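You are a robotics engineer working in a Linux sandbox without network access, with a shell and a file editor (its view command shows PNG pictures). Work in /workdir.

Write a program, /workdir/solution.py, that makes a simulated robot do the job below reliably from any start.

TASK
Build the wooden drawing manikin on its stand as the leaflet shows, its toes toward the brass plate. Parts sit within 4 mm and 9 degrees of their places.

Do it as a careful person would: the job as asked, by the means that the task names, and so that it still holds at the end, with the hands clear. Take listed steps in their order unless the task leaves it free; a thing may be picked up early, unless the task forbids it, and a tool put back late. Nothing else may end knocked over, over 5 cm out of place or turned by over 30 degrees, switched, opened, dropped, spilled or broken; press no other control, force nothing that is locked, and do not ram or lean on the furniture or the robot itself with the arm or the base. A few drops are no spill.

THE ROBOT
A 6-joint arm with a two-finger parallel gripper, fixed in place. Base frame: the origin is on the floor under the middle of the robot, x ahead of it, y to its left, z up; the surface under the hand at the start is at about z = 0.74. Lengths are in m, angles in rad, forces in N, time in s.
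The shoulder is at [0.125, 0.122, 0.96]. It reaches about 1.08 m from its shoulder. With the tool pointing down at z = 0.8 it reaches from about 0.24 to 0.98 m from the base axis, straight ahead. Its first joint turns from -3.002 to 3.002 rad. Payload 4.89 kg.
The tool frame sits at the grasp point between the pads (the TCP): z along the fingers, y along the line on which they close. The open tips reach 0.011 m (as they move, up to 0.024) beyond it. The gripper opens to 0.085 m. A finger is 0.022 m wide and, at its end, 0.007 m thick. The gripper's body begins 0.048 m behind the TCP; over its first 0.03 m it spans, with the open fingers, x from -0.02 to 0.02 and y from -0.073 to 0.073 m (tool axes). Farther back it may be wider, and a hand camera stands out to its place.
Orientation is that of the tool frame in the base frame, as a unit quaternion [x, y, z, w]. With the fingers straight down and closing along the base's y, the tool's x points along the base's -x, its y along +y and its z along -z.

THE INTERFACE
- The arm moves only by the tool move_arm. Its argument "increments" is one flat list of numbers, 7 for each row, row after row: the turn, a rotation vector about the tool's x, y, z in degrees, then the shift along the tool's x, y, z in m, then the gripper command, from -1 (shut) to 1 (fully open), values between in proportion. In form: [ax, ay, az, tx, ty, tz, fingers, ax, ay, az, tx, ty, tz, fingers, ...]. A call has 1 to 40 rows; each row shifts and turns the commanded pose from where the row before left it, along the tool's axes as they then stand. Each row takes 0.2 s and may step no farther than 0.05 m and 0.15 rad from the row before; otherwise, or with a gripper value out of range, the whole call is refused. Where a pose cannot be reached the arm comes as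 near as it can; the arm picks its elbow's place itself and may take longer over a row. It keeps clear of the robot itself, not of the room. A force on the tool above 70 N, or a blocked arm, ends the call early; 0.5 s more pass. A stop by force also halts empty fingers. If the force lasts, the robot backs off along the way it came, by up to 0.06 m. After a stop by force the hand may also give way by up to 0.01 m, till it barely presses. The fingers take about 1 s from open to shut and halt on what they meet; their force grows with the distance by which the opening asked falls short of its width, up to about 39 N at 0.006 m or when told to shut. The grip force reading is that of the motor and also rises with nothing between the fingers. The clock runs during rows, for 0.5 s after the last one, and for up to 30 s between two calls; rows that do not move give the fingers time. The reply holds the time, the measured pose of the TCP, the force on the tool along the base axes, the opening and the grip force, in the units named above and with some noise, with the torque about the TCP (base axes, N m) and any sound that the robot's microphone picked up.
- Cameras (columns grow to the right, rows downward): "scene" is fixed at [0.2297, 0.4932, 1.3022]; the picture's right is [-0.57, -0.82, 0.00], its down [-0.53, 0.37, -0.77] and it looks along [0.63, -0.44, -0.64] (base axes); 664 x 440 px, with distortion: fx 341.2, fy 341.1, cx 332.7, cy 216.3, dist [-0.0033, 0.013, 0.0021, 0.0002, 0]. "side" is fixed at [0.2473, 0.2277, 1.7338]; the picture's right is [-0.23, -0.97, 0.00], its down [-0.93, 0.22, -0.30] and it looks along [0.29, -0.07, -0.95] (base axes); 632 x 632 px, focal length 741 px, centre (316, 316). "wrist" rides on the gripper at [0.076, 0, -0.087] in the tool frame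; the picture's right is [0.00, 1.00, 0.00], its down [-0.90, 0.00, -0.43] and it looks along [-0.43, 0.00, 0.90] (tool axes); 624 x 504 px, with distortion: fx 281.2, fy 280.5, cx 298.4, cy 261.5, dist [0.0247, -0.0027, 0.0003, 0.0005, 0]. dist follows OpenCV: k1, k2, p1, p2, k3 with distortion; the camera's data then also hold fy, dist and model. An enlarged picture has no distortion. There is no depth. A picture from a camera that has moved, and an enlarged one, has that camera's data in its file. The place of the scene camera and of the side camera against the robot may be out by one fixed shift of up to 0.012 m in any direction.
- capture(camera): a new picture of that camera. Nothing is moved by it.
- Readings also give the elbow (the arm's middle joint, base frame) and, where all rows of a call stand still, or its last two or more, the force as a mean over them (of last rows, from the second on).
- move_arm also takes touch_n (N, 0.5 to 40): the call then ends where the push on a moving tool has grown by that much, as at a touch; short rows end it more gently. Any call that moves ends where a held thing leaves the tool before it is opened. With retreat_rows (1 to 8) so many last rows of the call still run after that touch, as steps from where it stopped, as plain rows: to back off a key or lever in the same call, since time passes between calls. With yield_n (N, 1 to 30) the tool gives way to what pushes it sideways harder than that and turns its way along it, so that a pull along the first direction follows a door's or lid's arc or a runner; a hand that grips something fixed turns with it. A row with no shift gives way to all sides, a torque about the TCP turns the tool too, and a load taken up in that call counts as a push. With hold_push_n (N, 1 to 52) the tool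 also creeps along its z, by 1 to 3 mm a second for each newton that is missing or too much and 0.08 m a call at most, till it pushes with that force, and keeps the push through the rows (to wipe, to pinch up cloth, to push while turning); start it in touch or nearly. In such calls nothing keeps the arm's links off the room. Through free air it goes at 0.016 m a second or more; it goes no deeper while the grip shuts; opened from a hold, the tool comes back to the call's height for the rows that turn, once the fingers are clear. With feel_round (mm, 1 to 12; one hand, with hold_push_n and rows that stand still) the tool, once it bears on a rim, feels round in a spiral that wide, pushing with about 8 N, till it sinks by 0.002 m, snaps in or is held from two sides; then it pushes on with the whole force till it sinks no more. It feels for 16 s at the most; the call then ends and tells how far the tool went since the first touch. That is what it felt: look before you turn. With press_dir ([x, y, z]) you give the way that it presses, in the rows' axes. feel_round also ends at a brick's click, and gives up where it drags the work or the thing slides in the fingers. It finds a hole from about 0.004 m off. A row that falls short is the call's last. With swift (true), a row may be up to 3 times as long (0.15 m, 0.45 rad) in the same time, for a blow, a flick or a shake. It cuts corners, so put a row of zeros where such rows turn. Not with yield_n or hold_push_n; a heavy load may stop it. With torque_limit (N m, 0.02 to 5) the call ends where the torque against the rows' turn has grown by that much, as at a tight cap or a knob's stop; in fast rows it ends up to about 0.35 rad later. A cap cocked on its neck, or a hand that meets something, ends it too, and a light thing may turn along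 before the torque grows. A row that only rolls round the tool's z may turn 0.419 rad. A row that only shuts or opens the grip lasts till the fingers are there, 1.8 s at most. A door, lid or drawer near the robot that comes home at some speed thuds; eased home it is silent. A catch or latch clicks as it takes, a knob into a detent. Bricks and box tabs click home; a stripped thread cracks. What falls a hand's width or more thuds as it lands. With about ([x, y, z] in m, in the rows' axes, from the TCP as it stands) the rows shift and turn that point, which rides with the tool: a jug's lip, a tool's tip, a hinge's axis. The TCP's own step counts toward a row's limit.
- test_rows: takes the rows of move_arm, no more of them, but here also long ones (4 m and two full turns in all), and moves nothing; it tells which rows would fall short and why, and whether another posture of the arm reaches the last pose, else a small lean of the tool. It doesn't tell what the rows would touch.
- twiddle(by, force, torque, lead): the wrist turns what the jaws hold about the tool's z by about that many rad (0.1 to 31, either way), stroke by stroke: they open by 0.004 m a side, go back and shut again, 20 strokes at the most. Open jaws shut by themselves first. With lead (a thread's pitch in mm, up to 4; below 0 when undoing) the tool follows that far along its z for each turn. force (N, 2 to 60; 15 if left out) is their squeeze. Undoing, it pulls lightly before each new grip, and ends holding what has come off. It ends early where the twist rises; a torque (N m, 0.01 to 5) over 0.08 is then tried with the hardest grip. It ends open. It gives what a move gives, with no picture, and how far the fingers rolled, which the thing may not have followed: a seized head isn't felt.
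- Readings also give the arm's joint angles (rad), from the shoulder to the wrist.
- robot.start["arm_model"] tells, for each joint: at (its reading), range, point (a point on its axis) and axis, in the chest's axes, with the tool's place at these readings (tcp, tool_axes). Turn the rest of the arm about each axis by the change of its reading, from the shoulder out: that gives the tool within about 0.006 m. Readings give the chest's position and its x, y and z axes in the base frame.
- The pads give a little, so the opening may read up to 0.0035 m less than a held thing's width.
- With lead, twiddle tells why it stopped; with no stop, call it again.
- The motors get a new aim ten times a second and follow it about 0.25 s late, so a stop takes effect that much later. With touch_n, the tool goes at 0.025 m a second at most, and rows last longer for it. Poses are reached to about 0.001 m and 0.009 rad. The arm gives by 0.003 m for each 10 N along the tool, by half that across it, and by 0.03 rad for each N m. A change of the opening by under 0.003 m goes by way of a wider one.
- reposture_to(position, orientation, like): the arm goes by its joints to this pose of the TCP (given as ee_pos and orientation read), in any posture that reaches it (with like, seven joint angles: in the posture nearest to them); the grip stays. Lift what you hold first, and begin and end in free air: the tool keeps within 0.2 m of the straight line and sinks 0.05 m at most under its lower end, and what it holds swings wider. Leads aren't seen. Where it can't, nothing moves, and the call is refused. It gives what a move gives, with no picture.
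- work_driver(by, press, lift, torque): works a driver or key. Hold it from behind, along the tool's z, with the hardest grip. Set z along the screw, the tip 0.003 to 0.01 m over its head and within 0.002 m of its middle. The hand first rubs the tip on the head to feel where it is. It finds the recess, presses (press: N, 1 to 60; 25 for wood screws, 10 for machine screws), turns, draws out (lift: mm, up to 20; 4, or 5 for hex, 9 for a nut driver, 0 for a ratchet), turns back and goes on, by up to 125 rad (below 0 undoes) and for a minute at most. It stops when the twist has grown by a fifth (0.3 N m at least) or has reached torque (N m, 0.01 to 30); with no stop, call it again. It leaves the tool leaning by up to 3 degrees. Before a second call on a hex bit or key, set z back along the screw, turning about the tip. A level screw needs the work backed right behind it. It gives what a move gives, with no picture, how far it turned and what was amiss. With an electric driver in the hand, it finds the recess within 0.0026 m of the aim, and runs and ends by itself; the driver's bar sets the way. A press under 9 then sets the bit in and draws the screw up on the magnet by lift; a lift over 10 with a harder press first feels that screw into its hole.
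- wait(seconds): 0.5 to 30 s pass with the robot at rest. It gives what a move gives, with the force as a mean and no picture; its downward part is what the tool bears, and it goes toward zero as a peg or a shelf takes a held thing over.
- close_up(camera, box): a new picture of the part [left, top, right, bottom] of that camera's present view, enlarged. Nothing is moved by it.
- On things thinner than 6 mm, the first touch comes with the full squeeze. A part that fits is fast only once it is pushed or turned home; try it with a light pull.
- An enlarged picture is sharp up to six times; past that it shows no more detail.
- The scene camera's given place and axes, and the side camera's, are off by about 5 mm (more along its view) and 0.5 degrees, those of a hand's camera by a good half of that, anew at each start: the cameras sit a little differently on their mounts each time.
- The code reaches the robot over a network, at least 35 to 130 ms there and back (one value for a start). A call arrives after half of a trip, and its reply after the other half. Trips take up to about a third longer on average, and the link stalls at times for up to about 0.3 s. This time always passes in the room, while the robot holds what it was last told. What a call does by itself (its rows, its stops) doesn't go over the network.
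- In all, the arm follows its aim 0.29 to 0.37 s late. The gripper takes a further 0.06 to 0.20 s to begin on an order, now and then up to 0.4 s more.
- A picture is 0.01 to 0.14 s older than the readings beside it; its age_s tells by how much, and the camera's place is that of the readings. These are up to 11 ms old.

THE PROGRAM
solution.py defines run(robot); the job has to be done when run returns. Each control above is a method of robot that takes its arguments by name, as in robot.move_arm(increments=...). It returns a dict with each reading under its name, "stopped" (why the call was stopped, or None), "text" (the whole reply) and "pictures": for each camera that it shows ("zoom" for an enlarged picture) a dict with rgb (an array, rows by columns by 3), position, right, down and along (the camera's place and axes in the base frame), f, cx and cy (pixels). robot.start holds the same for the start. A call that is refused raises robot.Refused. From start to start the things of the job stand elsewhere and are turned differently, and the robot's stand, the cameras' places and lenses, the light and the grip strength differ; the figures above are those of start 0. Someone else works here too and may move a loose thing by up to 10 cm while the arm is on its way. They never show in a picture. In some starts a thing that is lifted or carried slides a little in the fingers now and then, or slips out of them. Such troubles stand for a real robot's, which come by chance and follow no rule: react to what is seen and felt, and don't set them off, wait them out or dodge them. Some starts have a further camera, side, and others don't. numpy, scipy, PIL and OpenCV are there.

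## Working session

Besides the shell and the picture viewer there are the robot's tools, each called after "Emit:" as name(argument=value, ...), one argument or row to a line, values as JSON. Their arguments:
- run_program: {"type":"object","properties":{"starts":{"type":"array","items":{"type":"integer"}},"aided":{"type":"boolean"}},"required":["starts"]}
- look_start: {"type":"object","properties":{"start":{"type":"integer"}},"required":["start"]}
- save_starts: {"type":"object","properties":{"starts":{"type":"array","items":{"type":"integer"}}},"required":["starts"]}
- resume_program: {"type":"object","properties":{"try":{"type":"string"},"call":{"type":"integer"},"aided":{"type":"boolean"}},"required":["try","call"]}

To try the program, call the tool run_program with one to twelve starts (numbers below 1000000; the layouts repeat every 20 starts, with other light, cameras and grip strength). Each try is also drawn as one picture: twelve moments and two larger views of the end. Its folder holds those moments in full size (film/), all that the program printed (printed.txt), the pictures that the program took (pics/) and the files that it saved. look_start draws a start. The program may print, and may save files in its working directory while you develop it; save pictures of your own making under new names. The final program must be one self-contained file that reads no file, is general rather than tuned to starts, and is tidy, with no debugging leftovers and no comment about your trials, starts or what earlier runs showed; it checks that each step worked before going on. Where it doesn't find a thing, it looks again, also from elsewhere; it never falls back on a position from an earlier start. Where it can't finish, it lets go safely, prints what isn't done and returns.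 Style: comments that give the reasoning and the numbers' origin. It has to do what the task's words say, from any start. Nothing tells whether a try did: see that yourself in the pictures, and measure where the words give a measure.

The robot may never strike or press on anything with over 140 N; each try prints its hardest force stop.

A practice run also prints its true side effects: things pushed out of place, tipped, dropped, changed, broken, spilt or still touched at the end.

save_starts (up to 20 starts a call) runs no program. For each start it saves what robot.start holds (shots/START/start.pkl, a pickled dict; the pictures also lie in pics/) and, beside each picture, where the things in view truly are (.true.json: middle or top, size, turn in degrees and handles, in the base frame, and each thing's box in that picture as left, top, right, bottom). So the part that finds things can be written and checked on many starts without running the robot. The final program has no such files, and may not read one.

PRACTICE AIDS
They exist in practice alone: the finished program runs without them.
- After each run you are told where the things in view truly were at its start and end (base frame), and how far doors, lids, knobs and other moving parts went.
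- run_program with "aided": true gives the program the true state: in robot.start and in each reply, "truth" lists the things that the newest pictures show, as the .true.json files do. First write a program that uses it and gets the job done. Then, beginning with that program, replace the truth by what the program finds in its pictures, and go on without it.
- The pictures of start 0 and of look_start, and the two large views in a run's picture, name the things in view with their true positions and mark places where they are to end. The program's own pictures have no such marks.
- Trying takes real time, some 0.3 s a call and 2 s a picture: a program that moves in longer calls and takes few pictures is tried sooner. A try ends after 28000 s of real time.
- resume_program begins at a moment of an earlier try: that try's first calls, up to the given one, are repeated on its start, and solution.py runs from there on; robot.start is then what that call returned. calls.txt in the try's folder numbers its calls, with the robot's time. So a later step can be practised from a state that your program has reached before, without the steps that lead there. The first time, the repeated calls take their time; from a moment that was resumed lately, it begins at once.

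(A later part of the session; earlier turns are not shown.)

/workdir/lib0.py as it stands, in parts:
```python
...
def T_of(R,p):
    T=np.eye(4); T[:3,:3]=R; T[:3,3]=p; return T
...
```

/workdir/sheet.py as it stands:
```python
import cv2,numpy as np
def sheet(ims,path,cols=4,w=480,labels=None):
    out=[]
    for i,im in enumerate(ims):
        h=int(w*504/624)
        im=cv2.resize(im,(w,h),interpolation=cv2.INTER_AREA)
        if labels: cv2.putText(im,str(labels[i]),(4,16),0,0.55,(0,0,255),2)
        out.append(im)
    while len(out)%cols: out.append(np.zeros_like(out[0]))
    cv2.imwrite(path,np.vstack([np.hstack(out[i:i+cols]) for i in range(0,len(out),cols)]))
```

View /workdir/pics/a.png

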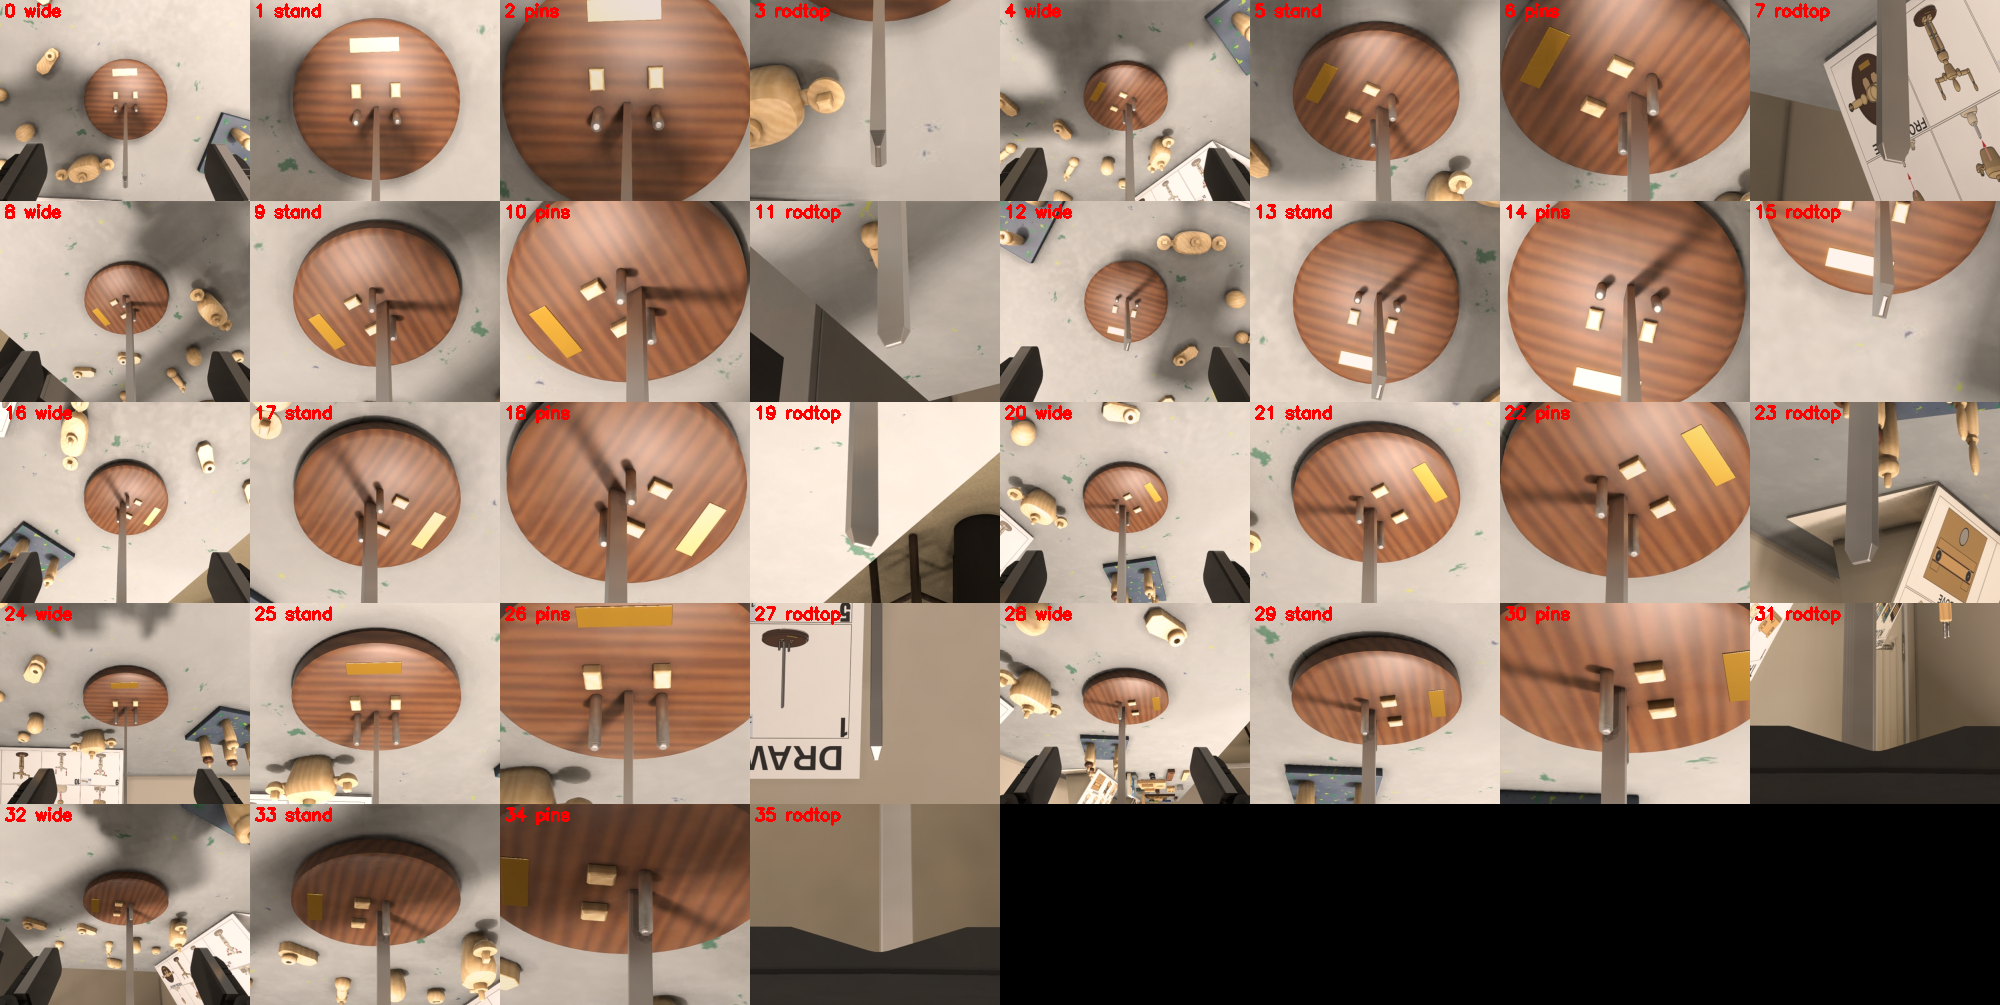

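View /workdir/pics/b.png

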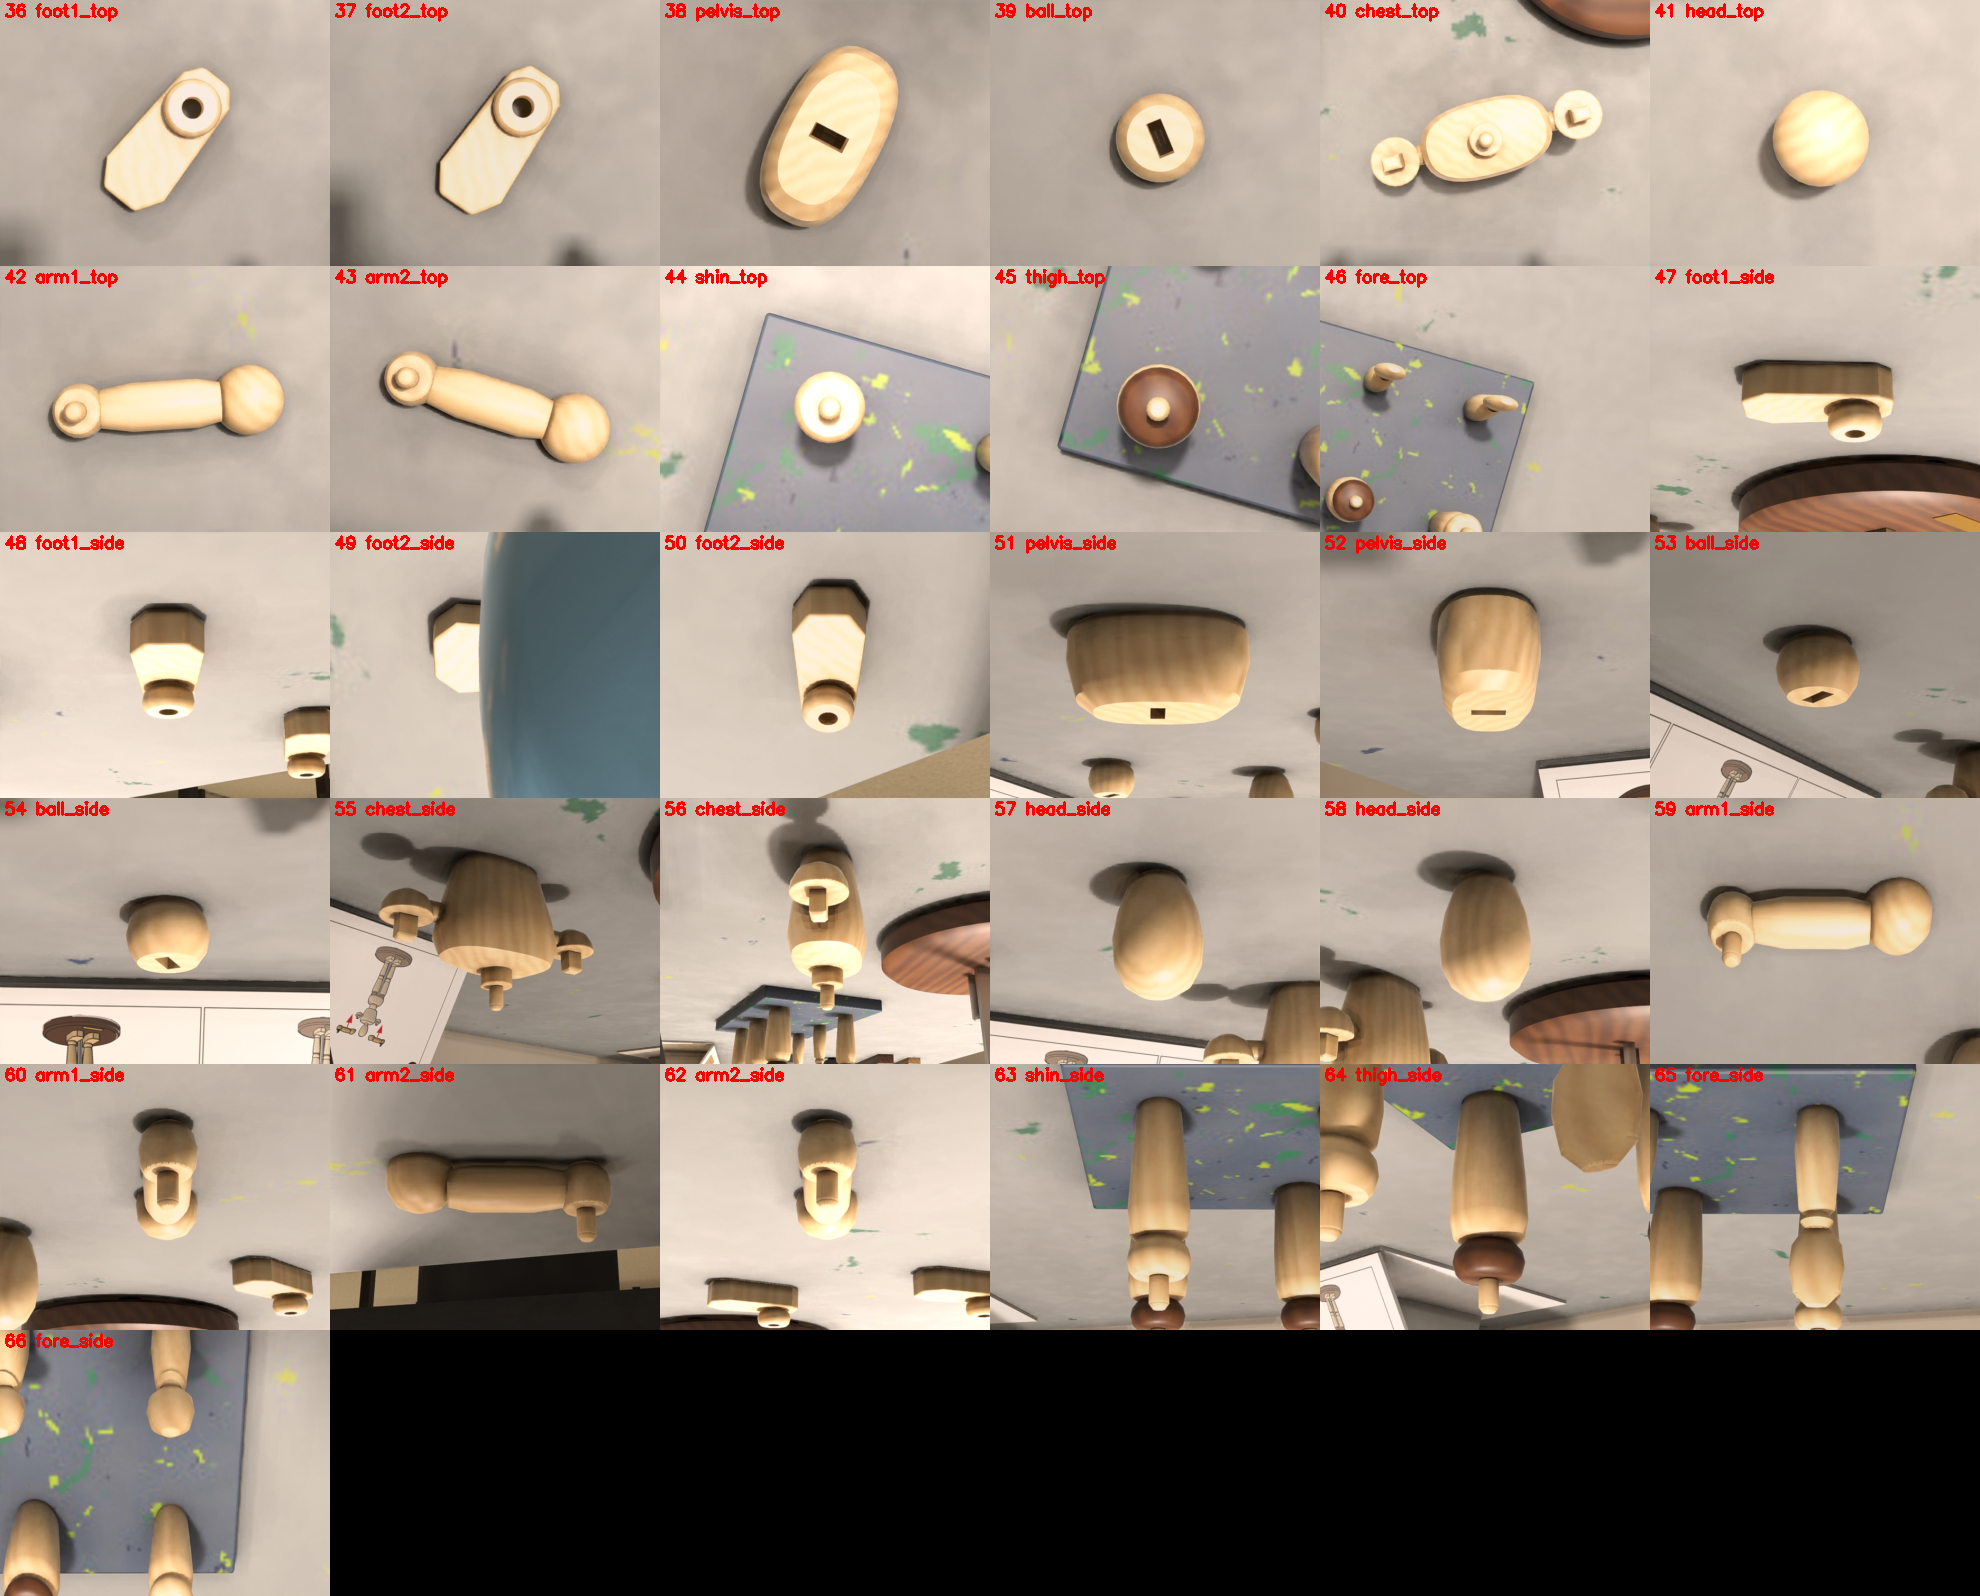

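```bash
cd /workdir; cat > ba0.py <<'E'
import pickle,numpy as np,cv2
from scipy.spatial.transform import Rotation as Rot
from scipy.optimize import least_squares
from lib0 import *
L=pickle.load(open('runs/004_start0/log.pkl','rb'))
idx=[i for i,l in enumerate(L) if l[0] in('wide','stand')]
sift=cv2.SIFT_create(contrastThreshold=0.01)
def cam(p): 
    R=np.c_[p['right'],p['down'],p['along']]; R=Rot.from_matrix(R).as_matrix()
    return T_of(R,p['position'])
# rectify every picture to the table plane, match there
RES=0.0005; X0=np.array([0.25,-0.08]); N=1000
def H(p,z):
    T=cam(p); K=np.array([[p['f'],0,p['cx']-.5],[0,p['f'],p['cy']-.5],[0,0,1]])
    M=np.array([[RES,0,X0[0]],[0,RES,X0[1]],[0,0,z]]); M[:,2]-=T[:3,3]
    return K@T[:3,:3].T@M
idx=[i for i,l in enumerate(L) if l[0] in('wide',)]
ims={}
for i in idx:
    p=L[i][1]; h=H(p,0.74)
    ims[i]=cv2.warpPerspective(p['rgb'],h,(N,N),flags=cv2.WARP_INVERSE_MAP|cv2.INTER_CUBIC)
cv2.imwrite('pics/a.png',cv2.resize(np.vstack([np.hstack([ims[i] for i in idx[k*3:k*3+3]]) for k in range(3)])[...,::-1],None,fx=.55,fy=.55,interpolation=cv2.INTER_AREA))
for i in range(0,36,4):
    T=np.linalg.inv(L[i][2])@cam(L[i][1]); print(np.round(T[:3,3]*1000,2),np.round(Rot.from_matrix(T[:3,:3]).as_euler('xyz',degrees=True),2))
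E
python3 ba0.py; python3 - <<'E'
import pickle,numpy as np,cv2
L=pickle.load(open('/workdir/runs/004_start0/log.pkl','rb'))
def im(i): return L[i][1]['rgb'][...,::-1]
cv2.imwrite('/workdir/pics/b.png',np.vstack([np.hstack([im(i)[:500] for i in r]) for r in [(1,2,26),(30,18,7)]]))
E
```

```text
[ 76.57   1.14 -86.03] [-25.49  -0.12  90.02]
[ 7.729e+01  1.000e-02 -8.634e+01] [-25.57  -0.11  90.02]
[ 76.98  -0.99 -86.41] [-25.57   0.    89.96]
[ 75.71  -1.18 -86.48] [-25.44   0.14  90.03]
[ 75.47  -0.31 -85.79] [-2.542e+01  2.000e-02  8.994e+01]
[ 76.18   0.99 -86.26] [-2.538e+01 -4.000e-02  9.003e+01]
[ 77.44   1.08 -86.72] [-25.52  -0.12  89.94]
[ 75.64   0.62 -85.95] [-2.532e+01  4.000e-02  9.002e+01]
[ 77.53  -0.76 -86.87] [-2.555e+01 -1.000e-02  8.989e+01]
```

View /workdir/pics/b.png

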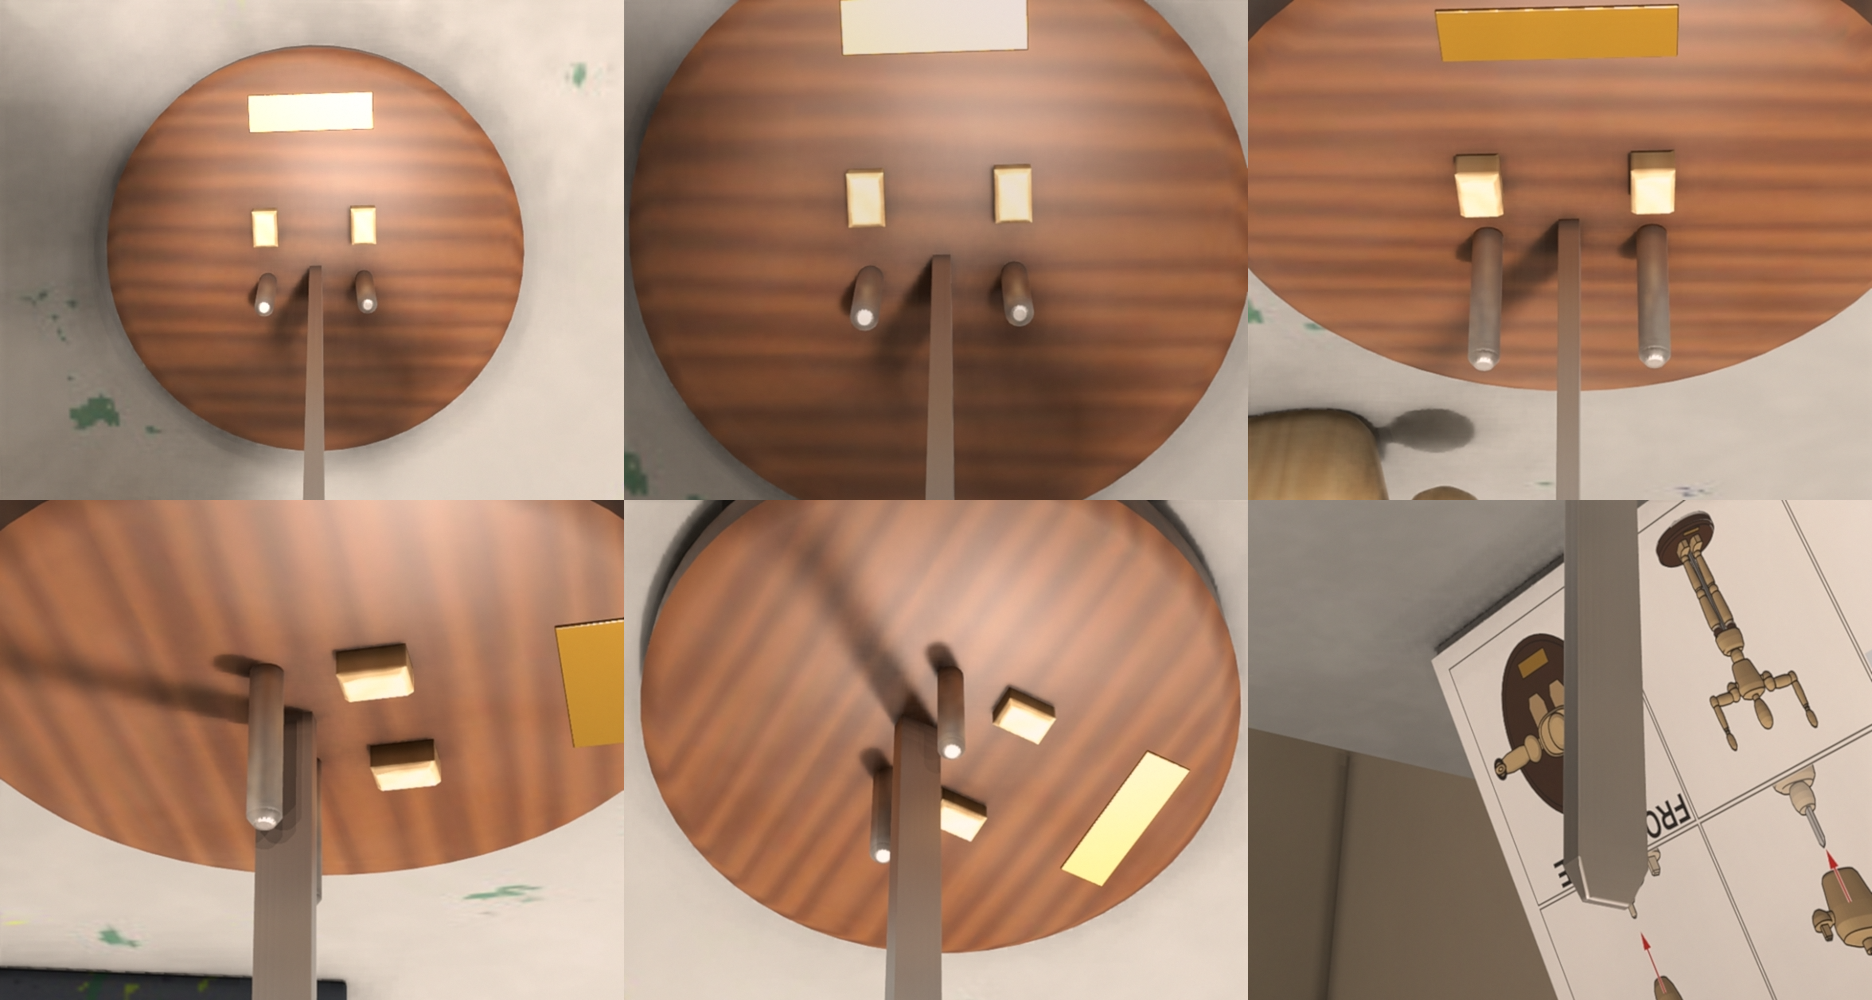

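```bash
cd /workdir; cat > t1.py <<'E'
import pickle,numpy as np,cv2
from lib0 import *
L=pickle.load(open('runs/004_start0/log.pkl','rb'))
def cam(p): return T_of(Rot.from_matrix(np.c_[p['right'],p['down'],p['along']]).as_matrix(),p['position'])
A=[];b=[]
for l in L:
    Tt=l[2];Tc=cam(l[1]); A.append(np.c_[Tt[:3,:3],np.eye(3)]); b.append(Tc[:3,3]-Tt[:3,3])
A=np.vstack(A);b=np.hstack(b); x=np.linalg.lstsq(A,b,rcond=None)[0]; print(x*1000); r=(b-A@x).reshape(-1,3)*1000
print(r.std(0))
for l,e in list(zip(L,r))[::4]: print(l[0],np.round(l[2][:3,3],2),np.round(e,2))
def rect(i,O,U,V,ru,rv,s=8):
    p=L[i][1];T=cam(p);K=np.array([[p['f'],0,p['cx']-.5],[0,p['f'],p['cy']-.5],[0,0,1]])
    U=np.array(U,float);V=np.array(V,float)
    M=np.c_[U/s/1000,-V/s/1000,np.array(O)+U*ru[0]/1000+V*rv[1]/1000-T[:3,3]]
    im=cv2.warpPerspective(p['rgb'][...,::-1],K@T[:3,:3].T@M,((ru[1]-ru[0])*s,(rv[1]-rv[0])*s),flags=cv2.WARP_INVERSE_MAP|cv2.INTER_CUBIC)
    o=im.copy()
    for u in range(ru[0],ru[1]):
        if u%10==0: cv2.line(o,((u-ru[0])*s,0),((u-ru[0])*s,9999),(255,0,0),1); cv2.putText(im,str(u),((u-ru[0])*s+2,12),0,.4,(255,0,0),1)
    for v in range(rv[0],rv[1]):
        if v%10==0: cv2.line(o,(0,(rv[1]-v)*s),(9999,(rv[1]-v)*s),(255,0,0),1); cv2.putText(im,str(v),(2,(rv[1]-v)*s-2),0,.4,(255,0,0),1)
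    return cv2.addWeighted(im,.7,o,.3,0)
a=np.radians(-88);X=[np.cos(a),np.sin(a),0];Y=[-np.sin(a),np.cos(a),0]
cv2.imwrite('pics/a.png',np.hstack([rect(i,[.497,.17,.754],X,Y,(-75,75),(-75,75),6) for i in (1,13)]))
E
python3 t1.py
```

```text
[ 7.63146222e+01 -4.52752127e-02 -8.67325596e+01 -6.05712482e-01
  9.92999164e-01 -4.62395542e-01]
[0.2241366  0.16713242 0.177514  ]
wide [0.46 0.17 1.02] [ 0.23  0.19 -0.19]
wide [0.43 0.29 0.98] [ 0.23 -0.24 -0.16]
wide [0.56 0.28 1.01] [ 0.09 -0.    0.03]
wide [0.52 0.17 1.04] [-0.19 -0.04  0.06]
wide [0.56 0.06 1.01] [ 0.34  0.   -0.32]
wide [0.43 0.05 0.98] [-0.17 -0.26  0.04]
wide [0.35 0.17 0.93] [-0.31  0.13 -0.2 ]
wide [0.47 0.02 0.89] [0.12 0.11 0.21]
wide [0.47 0.32 0.89] [-0.28 -0.05 -0.12]
foot1_top [0.46 0.04 0.86] [ 0.1  -0.08  0.23]
chest_top [0.65 0.1  0.88] [-0.3   0.33  0.03]
shin_top [0.58 0.36 0.9 ] [-0.    0.04  0.03]
foot1_side [ 0.49 -0.01  0.82] [ 0.23 -0.08  0.24]
pelvis_side [ 0.45 -0.17  0.82] [-0.09 -0.07 -0.25]
chest_side [0.63 0.02 0.84] [-0.21  0.13  0.03]
arm1_side [ 0.5  -0.15  0.82] [0.29 0.01 0.03]
thigh_side [0.56 0.4  0.85] [ 0.34 -0.02  0.06]
```

View /workdir/pics/a.png

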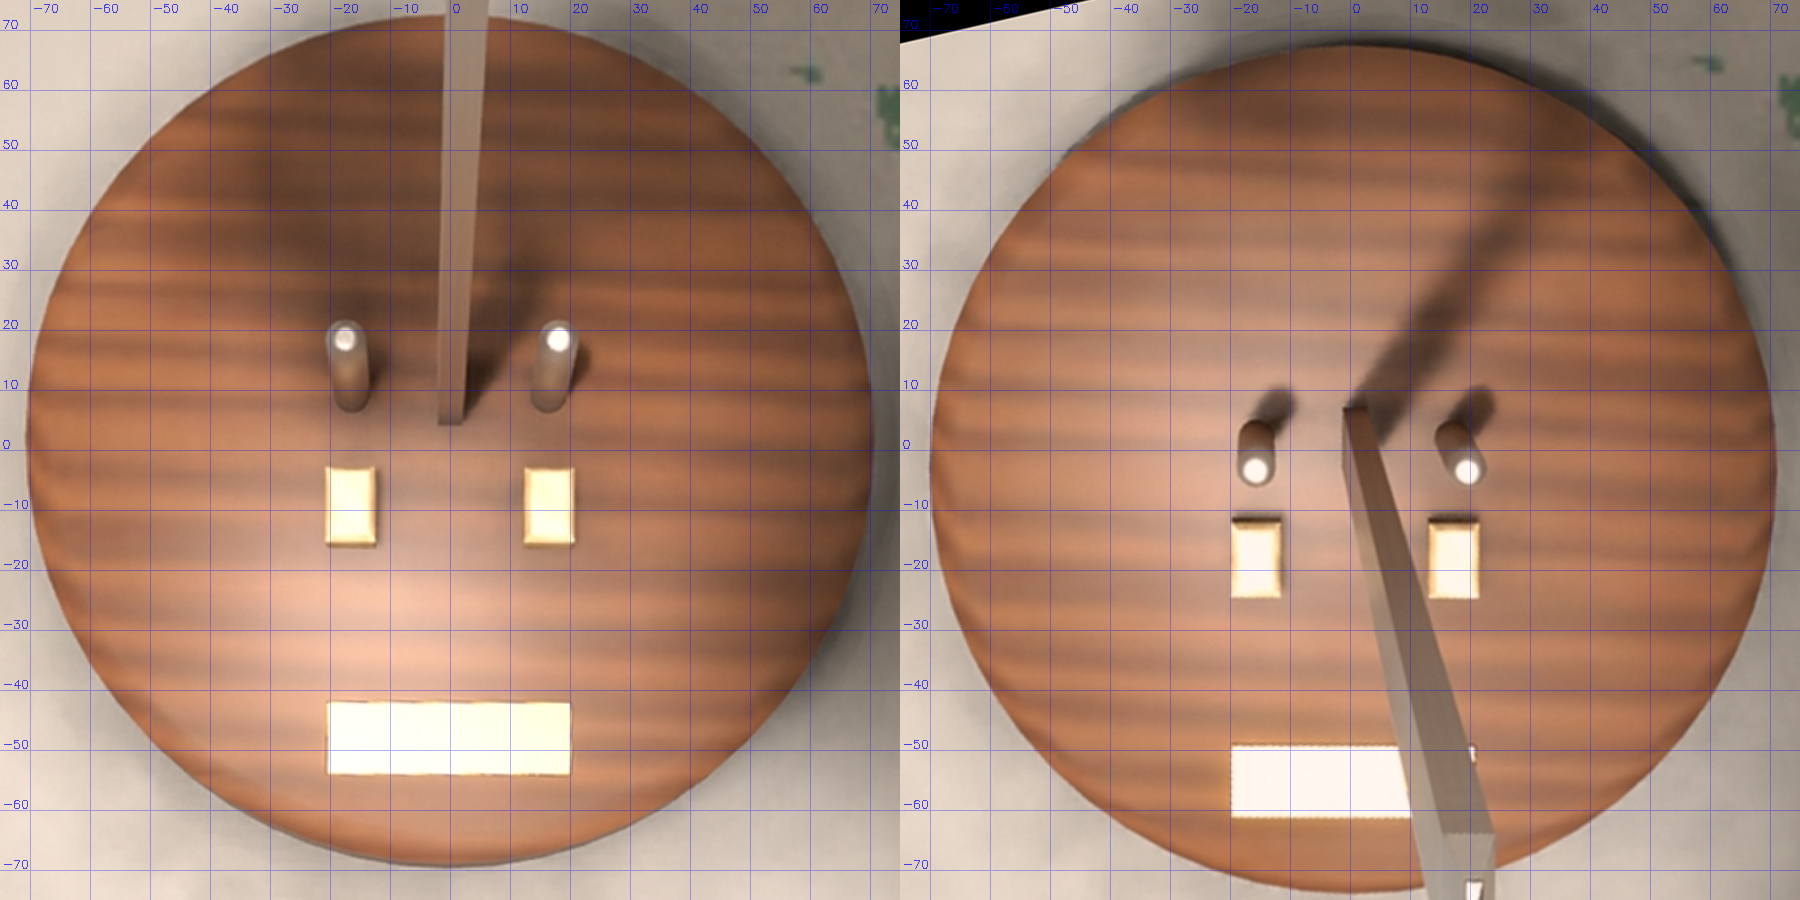

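```bash
mkdir -p /workdir/dev; cd /workdir/dev; cat > shape.py <<'E'
"""offline shape measuring"""
import pickle,numpy as np,cv2,sys
sys.path.insert(0,'/workdir')
from scipy.spatial.transform import Rotation as Rot
from scipy.spatial import ConvexHull
from scipy.optimize import least_squares
from scipy.ndimage import map_coordinates, gaussian_filter1d
from lib0 import T_of
def cam(p): return T_of(Rot.from_matrix(np.c_[p['right'],p['down'],p['along']]).as_matrix(),p['position'])
def twist(v): return T_of(Rot.from_rotvec(v[3:6]).as_matrix(),v[:3])
def loft(rings,n=48,pw=2,at=(0,0,0)):
    a=np.arange(n)*2*np.pi/n; c,s=np.cos(a),np.sin(a)
    k=(abs(c)**pw+abs(s)**pw)**(-1/pw)
    return np.vstack([np.c_[r[1]*c*k,r[-1]*s*k,np.full(n,r[0])] for r in rings])+at
def boxes(rings,at=(0,0,0)):
    return np.array([[sx*rx,sy*ry,z] for z,rx,ry in rings for sx,sy in((1,1),(-1,1),(-1,-1),(1,-1))],float)+at
class View:
    def __init__(s,p,T):
        s.p=p; s.f=p['f']; s.c=np.array([p['cx'],p['cy']])-.5; s.T=T
        s.rgb=p['rgb']; im=cv2.GaussianBlur(p['rgb'].astype(np.float32),(0,0),0.7); s.im=im
def proj(v,Tco,X):
    q=X@Tco[:3,:3].T+Tco[:3,3]; return v.f*q[:,:2]/q[:,2:]+v.c
def planes(V):
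    e=ConvexHull(V,qhull_options='QJ').equations
    return e
def first_hit(pl,o,d):
    best=np.full(len(d),np.inf); who=np.full(len(d),-1)
    for k,e in enumerate(pl):
        if e is None: continue
        den=d@e[:,:3].T; num=-(e[:,:3]@o+e[:,3])
        with np.errstate(all='ignore'): t=num/den
        en=np.where(den<0,t,-np.inf).max(1); ex=np.where(den>0,t,np.inf).min(1)
        h=(en<ex)&(en<best)&(en>0); best[h]=en[h]; who[h]=k
    return who
def samples(v,Tco,pieces,pl,sp=5):
    """pieces: list of (verts(m),material)"""
    out=[]; off=0; Toc=np.linalg.inv(Tco); mats=[m for _,m in pieces]+['bg']
    H,W=v.rgb.shape[:2]
    for k,(V,m) in enumerate(pieces):
        if ((V@Tco[:3,:3].T+Tco[:3,3])[:,2]<0.01).any(): off+=len(V); continue
        uv=proj(v,Tco,V); h=cv2.convexHull(uv.astype(np.float32),returnPoints=False)[:,0]
        P=uv[h]; D=np.roll(P,-1,0)-P; l=np.linalg.norm(D,axis=1); cum=np.r_[0,np.cumsum(l)]
        s=np.arange(sp/2,cum[-1],sp); e=np.searchsorted(cum,s)-1; t=(s-cum[e])/l[e]
        n=np.c_[D[e,1],-D[e,0]]/l[e,None]; x=P[e]+t[:,None]*D[e]
        n*=np.sign(((x-P.mean(0))*n).sum(1))[:,None]
        i,j=h[e],np.roll(h,-1)[e]
        z=(V@Tco[:3,:3].T+Tco[:3,3])[:,2]; t=t/z[j]/((1-t)/z[i]+t/z[j])
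        ok=(x>4).all(1)&(x<[W-5,H-5]).all(1)
        x,n,i,j,t=x[ok],n[ok],i[ok],j[ok],t[ok]
        ray=lambda x: np.c_[(x-v.c)/v.f,np.ones(len(x))]@Toc[:3,:3].T
        a=first_hit(pl,Toc[:3,3],ray(x-1.5*n)); b=first_hit(pl,Toc[:3,3],ray(x+2.5*n)); 
        ok=(a==k)&np.array([mats[q]!=m for q in b],bool)
        if m=='skip': ok[:]=False
        out.append((i[ok]+off,j[ok]+off,t[ok],x[ok],n[ok],np.full(ok.sum(),k),b[ok])); off+=len(V)
    return [np.concatenate(c) for c in zip(*out)]
def edges(v,x,n,rng):
    s=np.arange(-rng-2,rng+2.01,0.5); P=x[:,None]+s[None,:,None]*n[:,None]
    c=cv2.remap(v.im,P[...,0].astype(np.float32),P[...,1].astype(np.float32),cv2.INTER_LINEAR,borderMode=cv2.BORDER_REPLICATE)
    g=np.linalg.norm(c[:,2:]-c[:,:-2],axis=2); s1=s[1:-1]
    lg=np.log(c+12); F=np.stack([lg.mean(2)*.35,lg[...,0]-lg[...,2],lg[...,0]-lg[...,1]],2)
    ge=np.linalg.norm(F[:,2:]-F[:,:-2],axis=2)
    w=np.exp(-.5*(s1/rng)**2)*(abs(s1)<=rng)
    k=(ge*w).argmax(1)
    g2=np.where(abs(s1[None]-s1[k][:,None])<=1.5,g,0); k=np.clip(g2.argmax(1),1,len(s1)-2); r=np.arange(len(k))
    a,b,cc=g[r,k-1],g[r,k],g[r,k+1]
    d=s1[k]+0.5*np.clip(.5*(a-cc)/np.minimum(a-2*b+cc,-1e-6),-1,1)
    return d,b*((b>=a)&(b>=cc))
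def solve(build,p0,sig,views,place,ranges,sp=5,verbose=True):
    """build(p)->pieces in mm; place(p,vi)->T_cam_obj; sig: prior sd per key (absent: fixed)"""
    keys=list(sig); p=dict(p0); sg=np.array([sig[k] for k in keys]); x0=np.array([p0[k] for k in keys])
    for rng in ranges:
        pcs=[(V/1000,m) for V,m in build(p)]; pl=[planes(V) for V,_ in pcs]
        data=[]
        for vi,v in enumerate(views):
            i,j,t,x,n,k,b=samples(v,place(p,vi),pcs,pl,sp)
            if not len(x): data.append(None); continue
            d,st=edges(v,x,n,rng); ok=st>2.5
            data.append((i[ok],j[ok],t[ok,None],(x+d[:,None]*n)[ok],n[ok],k[ok]))
        def res(z,split=False):
            q=dict(p); q.update(zip(keys,x0+z*sg)); V=np.vstack([V for V,_ in build(q)])/1000; out=[]
            for vi,(v,d) in enumerate(zip(views,data)):
                if d is None: out.append(np.zeros(0)); continue
                i,j,t,x,n,_=d
                out.append(((proj(v,place(q,vi),V[i]*(1-t)+V[j]*t)-x)*n).sum(1))
            return out if split else np.concatenate(out+[z*0.7])
        z=(np.array([p[k] for k in keys])-x0)/sg
        for it in range(3):
            r=res(z); J=np.stack([(res(z+1e-4*e)-r)/1e-4 for e in np.eye(len(z))],1) if it==0 else J
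            w=1/(1+(r/(0.25*rng))**2); w[-len(z):]=1
            A=J.T@(J*w[:,None]); z=z-np.linalg.solve(A,J.T@(w*r))
        p.update(zip(keys,x0+z*sg)); r=res(z)[:-len(z)]
        if verbose: print(rng,len(r),'med',np.median(abs(r)).round(3),'in1',(abs(r)<1).mean().round(2))
    sd=np.sqrt(np.diag(np.linalg.inv(A)))*sg*0.7
    ims=[]
    for vi,v in enumerate(views):
        im=cv2.resize(v.rgb[...,::-1],None,fx=2,fy=2,interpolation=cv2.INTER_CUBIC); x=samples(v,place(p,vi),pcs,pl,3)[3]
        for u in (x+.5)*2-.5: cv2.circle(im,tuple(int(round(a)) for a in u),1,(255,0,0),-1)
        ims.append(im)
    return p,dict(zip(keys,sd)),ims,res(z,True)
def show(p,sd): print('  '.join(f'{k}={p[k]:.2f}±{sd[k]:.2f}' for k in sd))
E
cat > stand.py <<'E'
from shape import *
from sheet import sheet
L=pickle.load(open('../runs/004_start0/log.pkl','rb'))
def build(p):
    h=p['h']; out=[(loft([(0,p['R']),(p['h0'],p['R']),(h,p['R1'])],64,at=(0,p['dy'],0)),'disc'),
      (boxes([(h,p['px'],p['pyw']),(h+p['ph'],p['px'],p['pyw'])],(0,p['py'],0)),'brass')]
    for s in(1,-1):
        out.append((boxes([(h,p['kx'],p['kyw']),(h+p['kh0'],p['kx'],p['kyw']),(h+p['kh'],p['kx']-p['kc'],p['kyw']-p['kc'])],(s*p['kox'],p['ky'],0)),'wood'))
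        out.append((loft([(h,p['pr']),(p['pz0'],p['pr']),(p['pz'],p['pr1'])],24,at=(s*p['pox'],p['poy'],0)),'steel'))
    out.append((boxes([(h,p['rx'],p['ry']),(p['rz0'],p['rx'],p['ry']),(p['rz'],p['rx1'],p['ry1'])]),'steel'))
    return out
p0=dict(h=12,h0=10,R=70,R1=68,dy=-6,px=20,pyw=6,ph=.6,py=-56,kx=4,kyw=6.2,kh0=4,kh=5,kc=1,kox=16,ky=-18.3,pr=3,pz0=42,pz=44,pr1=1.7,pox=16,poy=0,rx=2,ry=5,rz0=228,rz=233,rx1=.6,ry1=3.5,
  X=502.5,Y=170.2,Z=740,yaw=-88,tx=0,ty=0,tz=0,ax=0,ay=0,az=0,df=0)
MOUNT=T_of(Rot.from_euler('xyz',[-25.5,0,90],degrees=True).as_matrix(),[.0763,0,-.0867])
def mk(idx,mode):
    views=[View(L[i][1],cam(L[i][1]) if mode=='cam' else L[i][2]@MOUNT) for i in idx]
    def place(p,vi):
        C=views[vi].T@twist(np.r_[np.array([p['tx'],p['ty'],p['tz']])/1000,np.radians([p['ax'],p['ay'],p['az']])])
        T=np.linalg.inv(C)@T_of(Rot.from_euler('z',p['yaw'],degrees=True).as_matrix(),np.array([p['X'],p['Y'],p['Z']])/1000)
        return T
    return views,place
if __name__=='__main__':
  pose=dict(X=3,Y=3,Z=3,yaw=1,tx=4,ty=4,tz=4,ax=.4,ay=.4,az=.4)
  for mode in ['tool','cam']:
    views,place=mk(range(1,36,4),mode)
    p,sd,ims,r=solve(build,p0,pose,views,place,[20,14,10,7,5,4],verbose=False); show(p,sd)
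    idx=[i for i in range(36) if i%4 and i not in(31,35)]
    views,place=mk(idx,mode)
    sig={k:1 for k in p0 if k not in('df',)}; sig.update(pose)
    p,sd,ims,r=solve(build,p,sig,views,place,[10,8,6,5,4,3,2,2]); show(p,sd)
    print([(i,round(float(np.median(abs(a))),2)) for i,a in zip(idx,r)])
    pickle.dump(p,open(f'stand_{mode}.pkl','wb'))
  sheet([ims[idx.index(i)] for i in (1,26,30,18,7,27)],'../pics/a.png',3,660)
E
time python3 stand.py
```

```text
X=502.77±0.01  Y=170.02±0.01  Z=745.34±0.04  yaw=-88.01±0.04  tx=0.29±0.04  ty=0.14±0.10  tz=2.82±0.05  ax=0.39±0.01  ay=-0.07±0.01  az=-0.10±0.01
10 9340 med 0.537 in1 0.76
8 9365 med 0.491 in1 0.8
6 9484 med 0.505 in1 0.8
5 9487 med 0.485 in1 0.81
4 9513 med 0.474 in1 0.82
3 9535 med 0.451 in1 0.83
2 9547 med 0.433 in1 0.85
2 9519 med 0.431 in1 0.85
h=16.18±0.03  h0=11.88±0.04  R=69.82±0.02  R1=64.52±0.05  dy=-6.12±0.01  px=19.69±0.02  pyw=5.73±0.01  ph=0.38±0.03  py=-56.05±0.02  kx=3.58±0.02  kyw=5.57±0.02  kh0=5.39±0.03  kh=-0.38±0.04  kc=-0.37±0.03  kox=16.08±0.01  ky=-19.14±0.02  pr=2.96±0.01  pz0=43.91±0.07  pz=45.97±0.21  pr1=1.32±0.21  pox=15.99±0.01  poy=-0.03±0.01  rx=1.98±0.01  ry=4.99±0.01  rz0=224.82±0.20  rz=231.34±0.11  rx1=0.63±0.13  ry1=4.73±0.07  X=502.82±0.00  Y=170.00±0.00  Z=744.25±0.05  yaw=-88.21±0.01  tx=0.30±0.02  ty=-2.31±0.08  tz=2.61±0.10  ax=-0.00±0.01  ay=-0.07±0.00  az=-0.06±0.00
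[(1, 0.36), (2, 0.62), (3, 0.32), (5, 0.43), (6, 0.52), (7, 0.28), (9, 0.42), (10, 0.57), (11, 0.57), (13, 0.59), (14, 0.87), (15, 0.64), (17, 0.23), (18, 0.26), (19, 0.14), (21, 0.26), (22, 0.32), (23, 0.61), (25, 0.36), (26, 0.55), (27, 1.64), (29, 0.56), (30, 0.98), (33, 0.27), (34, 0.51)]
X=502.23±0.01  Y=170.48±0.01  Z=744.77±0.04  yaw=-87.73±0.04  tx=0.01±0.04  ty=0.54±0.11  tz=2.92±0.05  ax=0.44±0.01  ay=-0.01±0.01  az=-0.19±0.01
10 9356 med 0.706 in1 0.65
8 9085 med 0.558 in1 0.7
6 9108 med 0.533 in1 0.71
5 9044 med 0.507 in1 0.72
4 9017 med 0.48 in1 0.74
3 8994 med 0.454 in1 0.76
2 8955 med 0.429 in1 0.79
2 8953 med 0.422 in1 0.78
h=16.28±0.03  h0=12.15±0.04  R=69.98±0.02  R1=64.75±0.05  dy=-6.09±0.01  px=19.82±0.02  pyw=5.77±0.01  ph=0.36±0.03  py=-56.21±0.02  kx=3.63±0.02  kyw=5.66±0.02  kh0=5.38±0.03  kh=-0.25±0.03  kc=-0.34±0.03  kox=16.08±0.01  ky=-19.16±0.02  pr=3.02±0.01  pz0=44.15±0.08  pz=46.05±0.20  pr1=1.56±0.20  pox=15.95±0.01  poy=-0.11±0.01  rx=1.69±0.02  ry=5.10±0.01  rz0=228.00±1.00  rz=232.53±0.08  rx1=4.46±0.02  ry1=3.62±0.01  X=502.30±0.01  Y=170.34±0.00  Z=743.09±0.04  yaw=-87.80±0.02  tx=-0.36±0.03  ty=-2.98±0.08  tz=2.09±0.10  ax=-0.10±0.01  ay=0.05±0.01  az=-0.21±0.01
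[(1, 0.2), (2, 0.26), (3, 0.22), (5, 0.3), (6, 0.58), (7, 0.28), (9, 0.34), (10, 0.4), (11, 0.2), (13, 0.15), (14, 0.22), (15, 0.28), (17, 0.34), (18, 0.66), (19, 1.73), (21, 0.8), (22, 1.19), (23, 2.13), (25, 0.58), (26, 0.43), (27, 0.06), (29, 0.36), (30, 0.51), (33, 0.51), (34, 0.86)]
real	0m22.744s
user	0m24.203s
sys	0m0.928s
```

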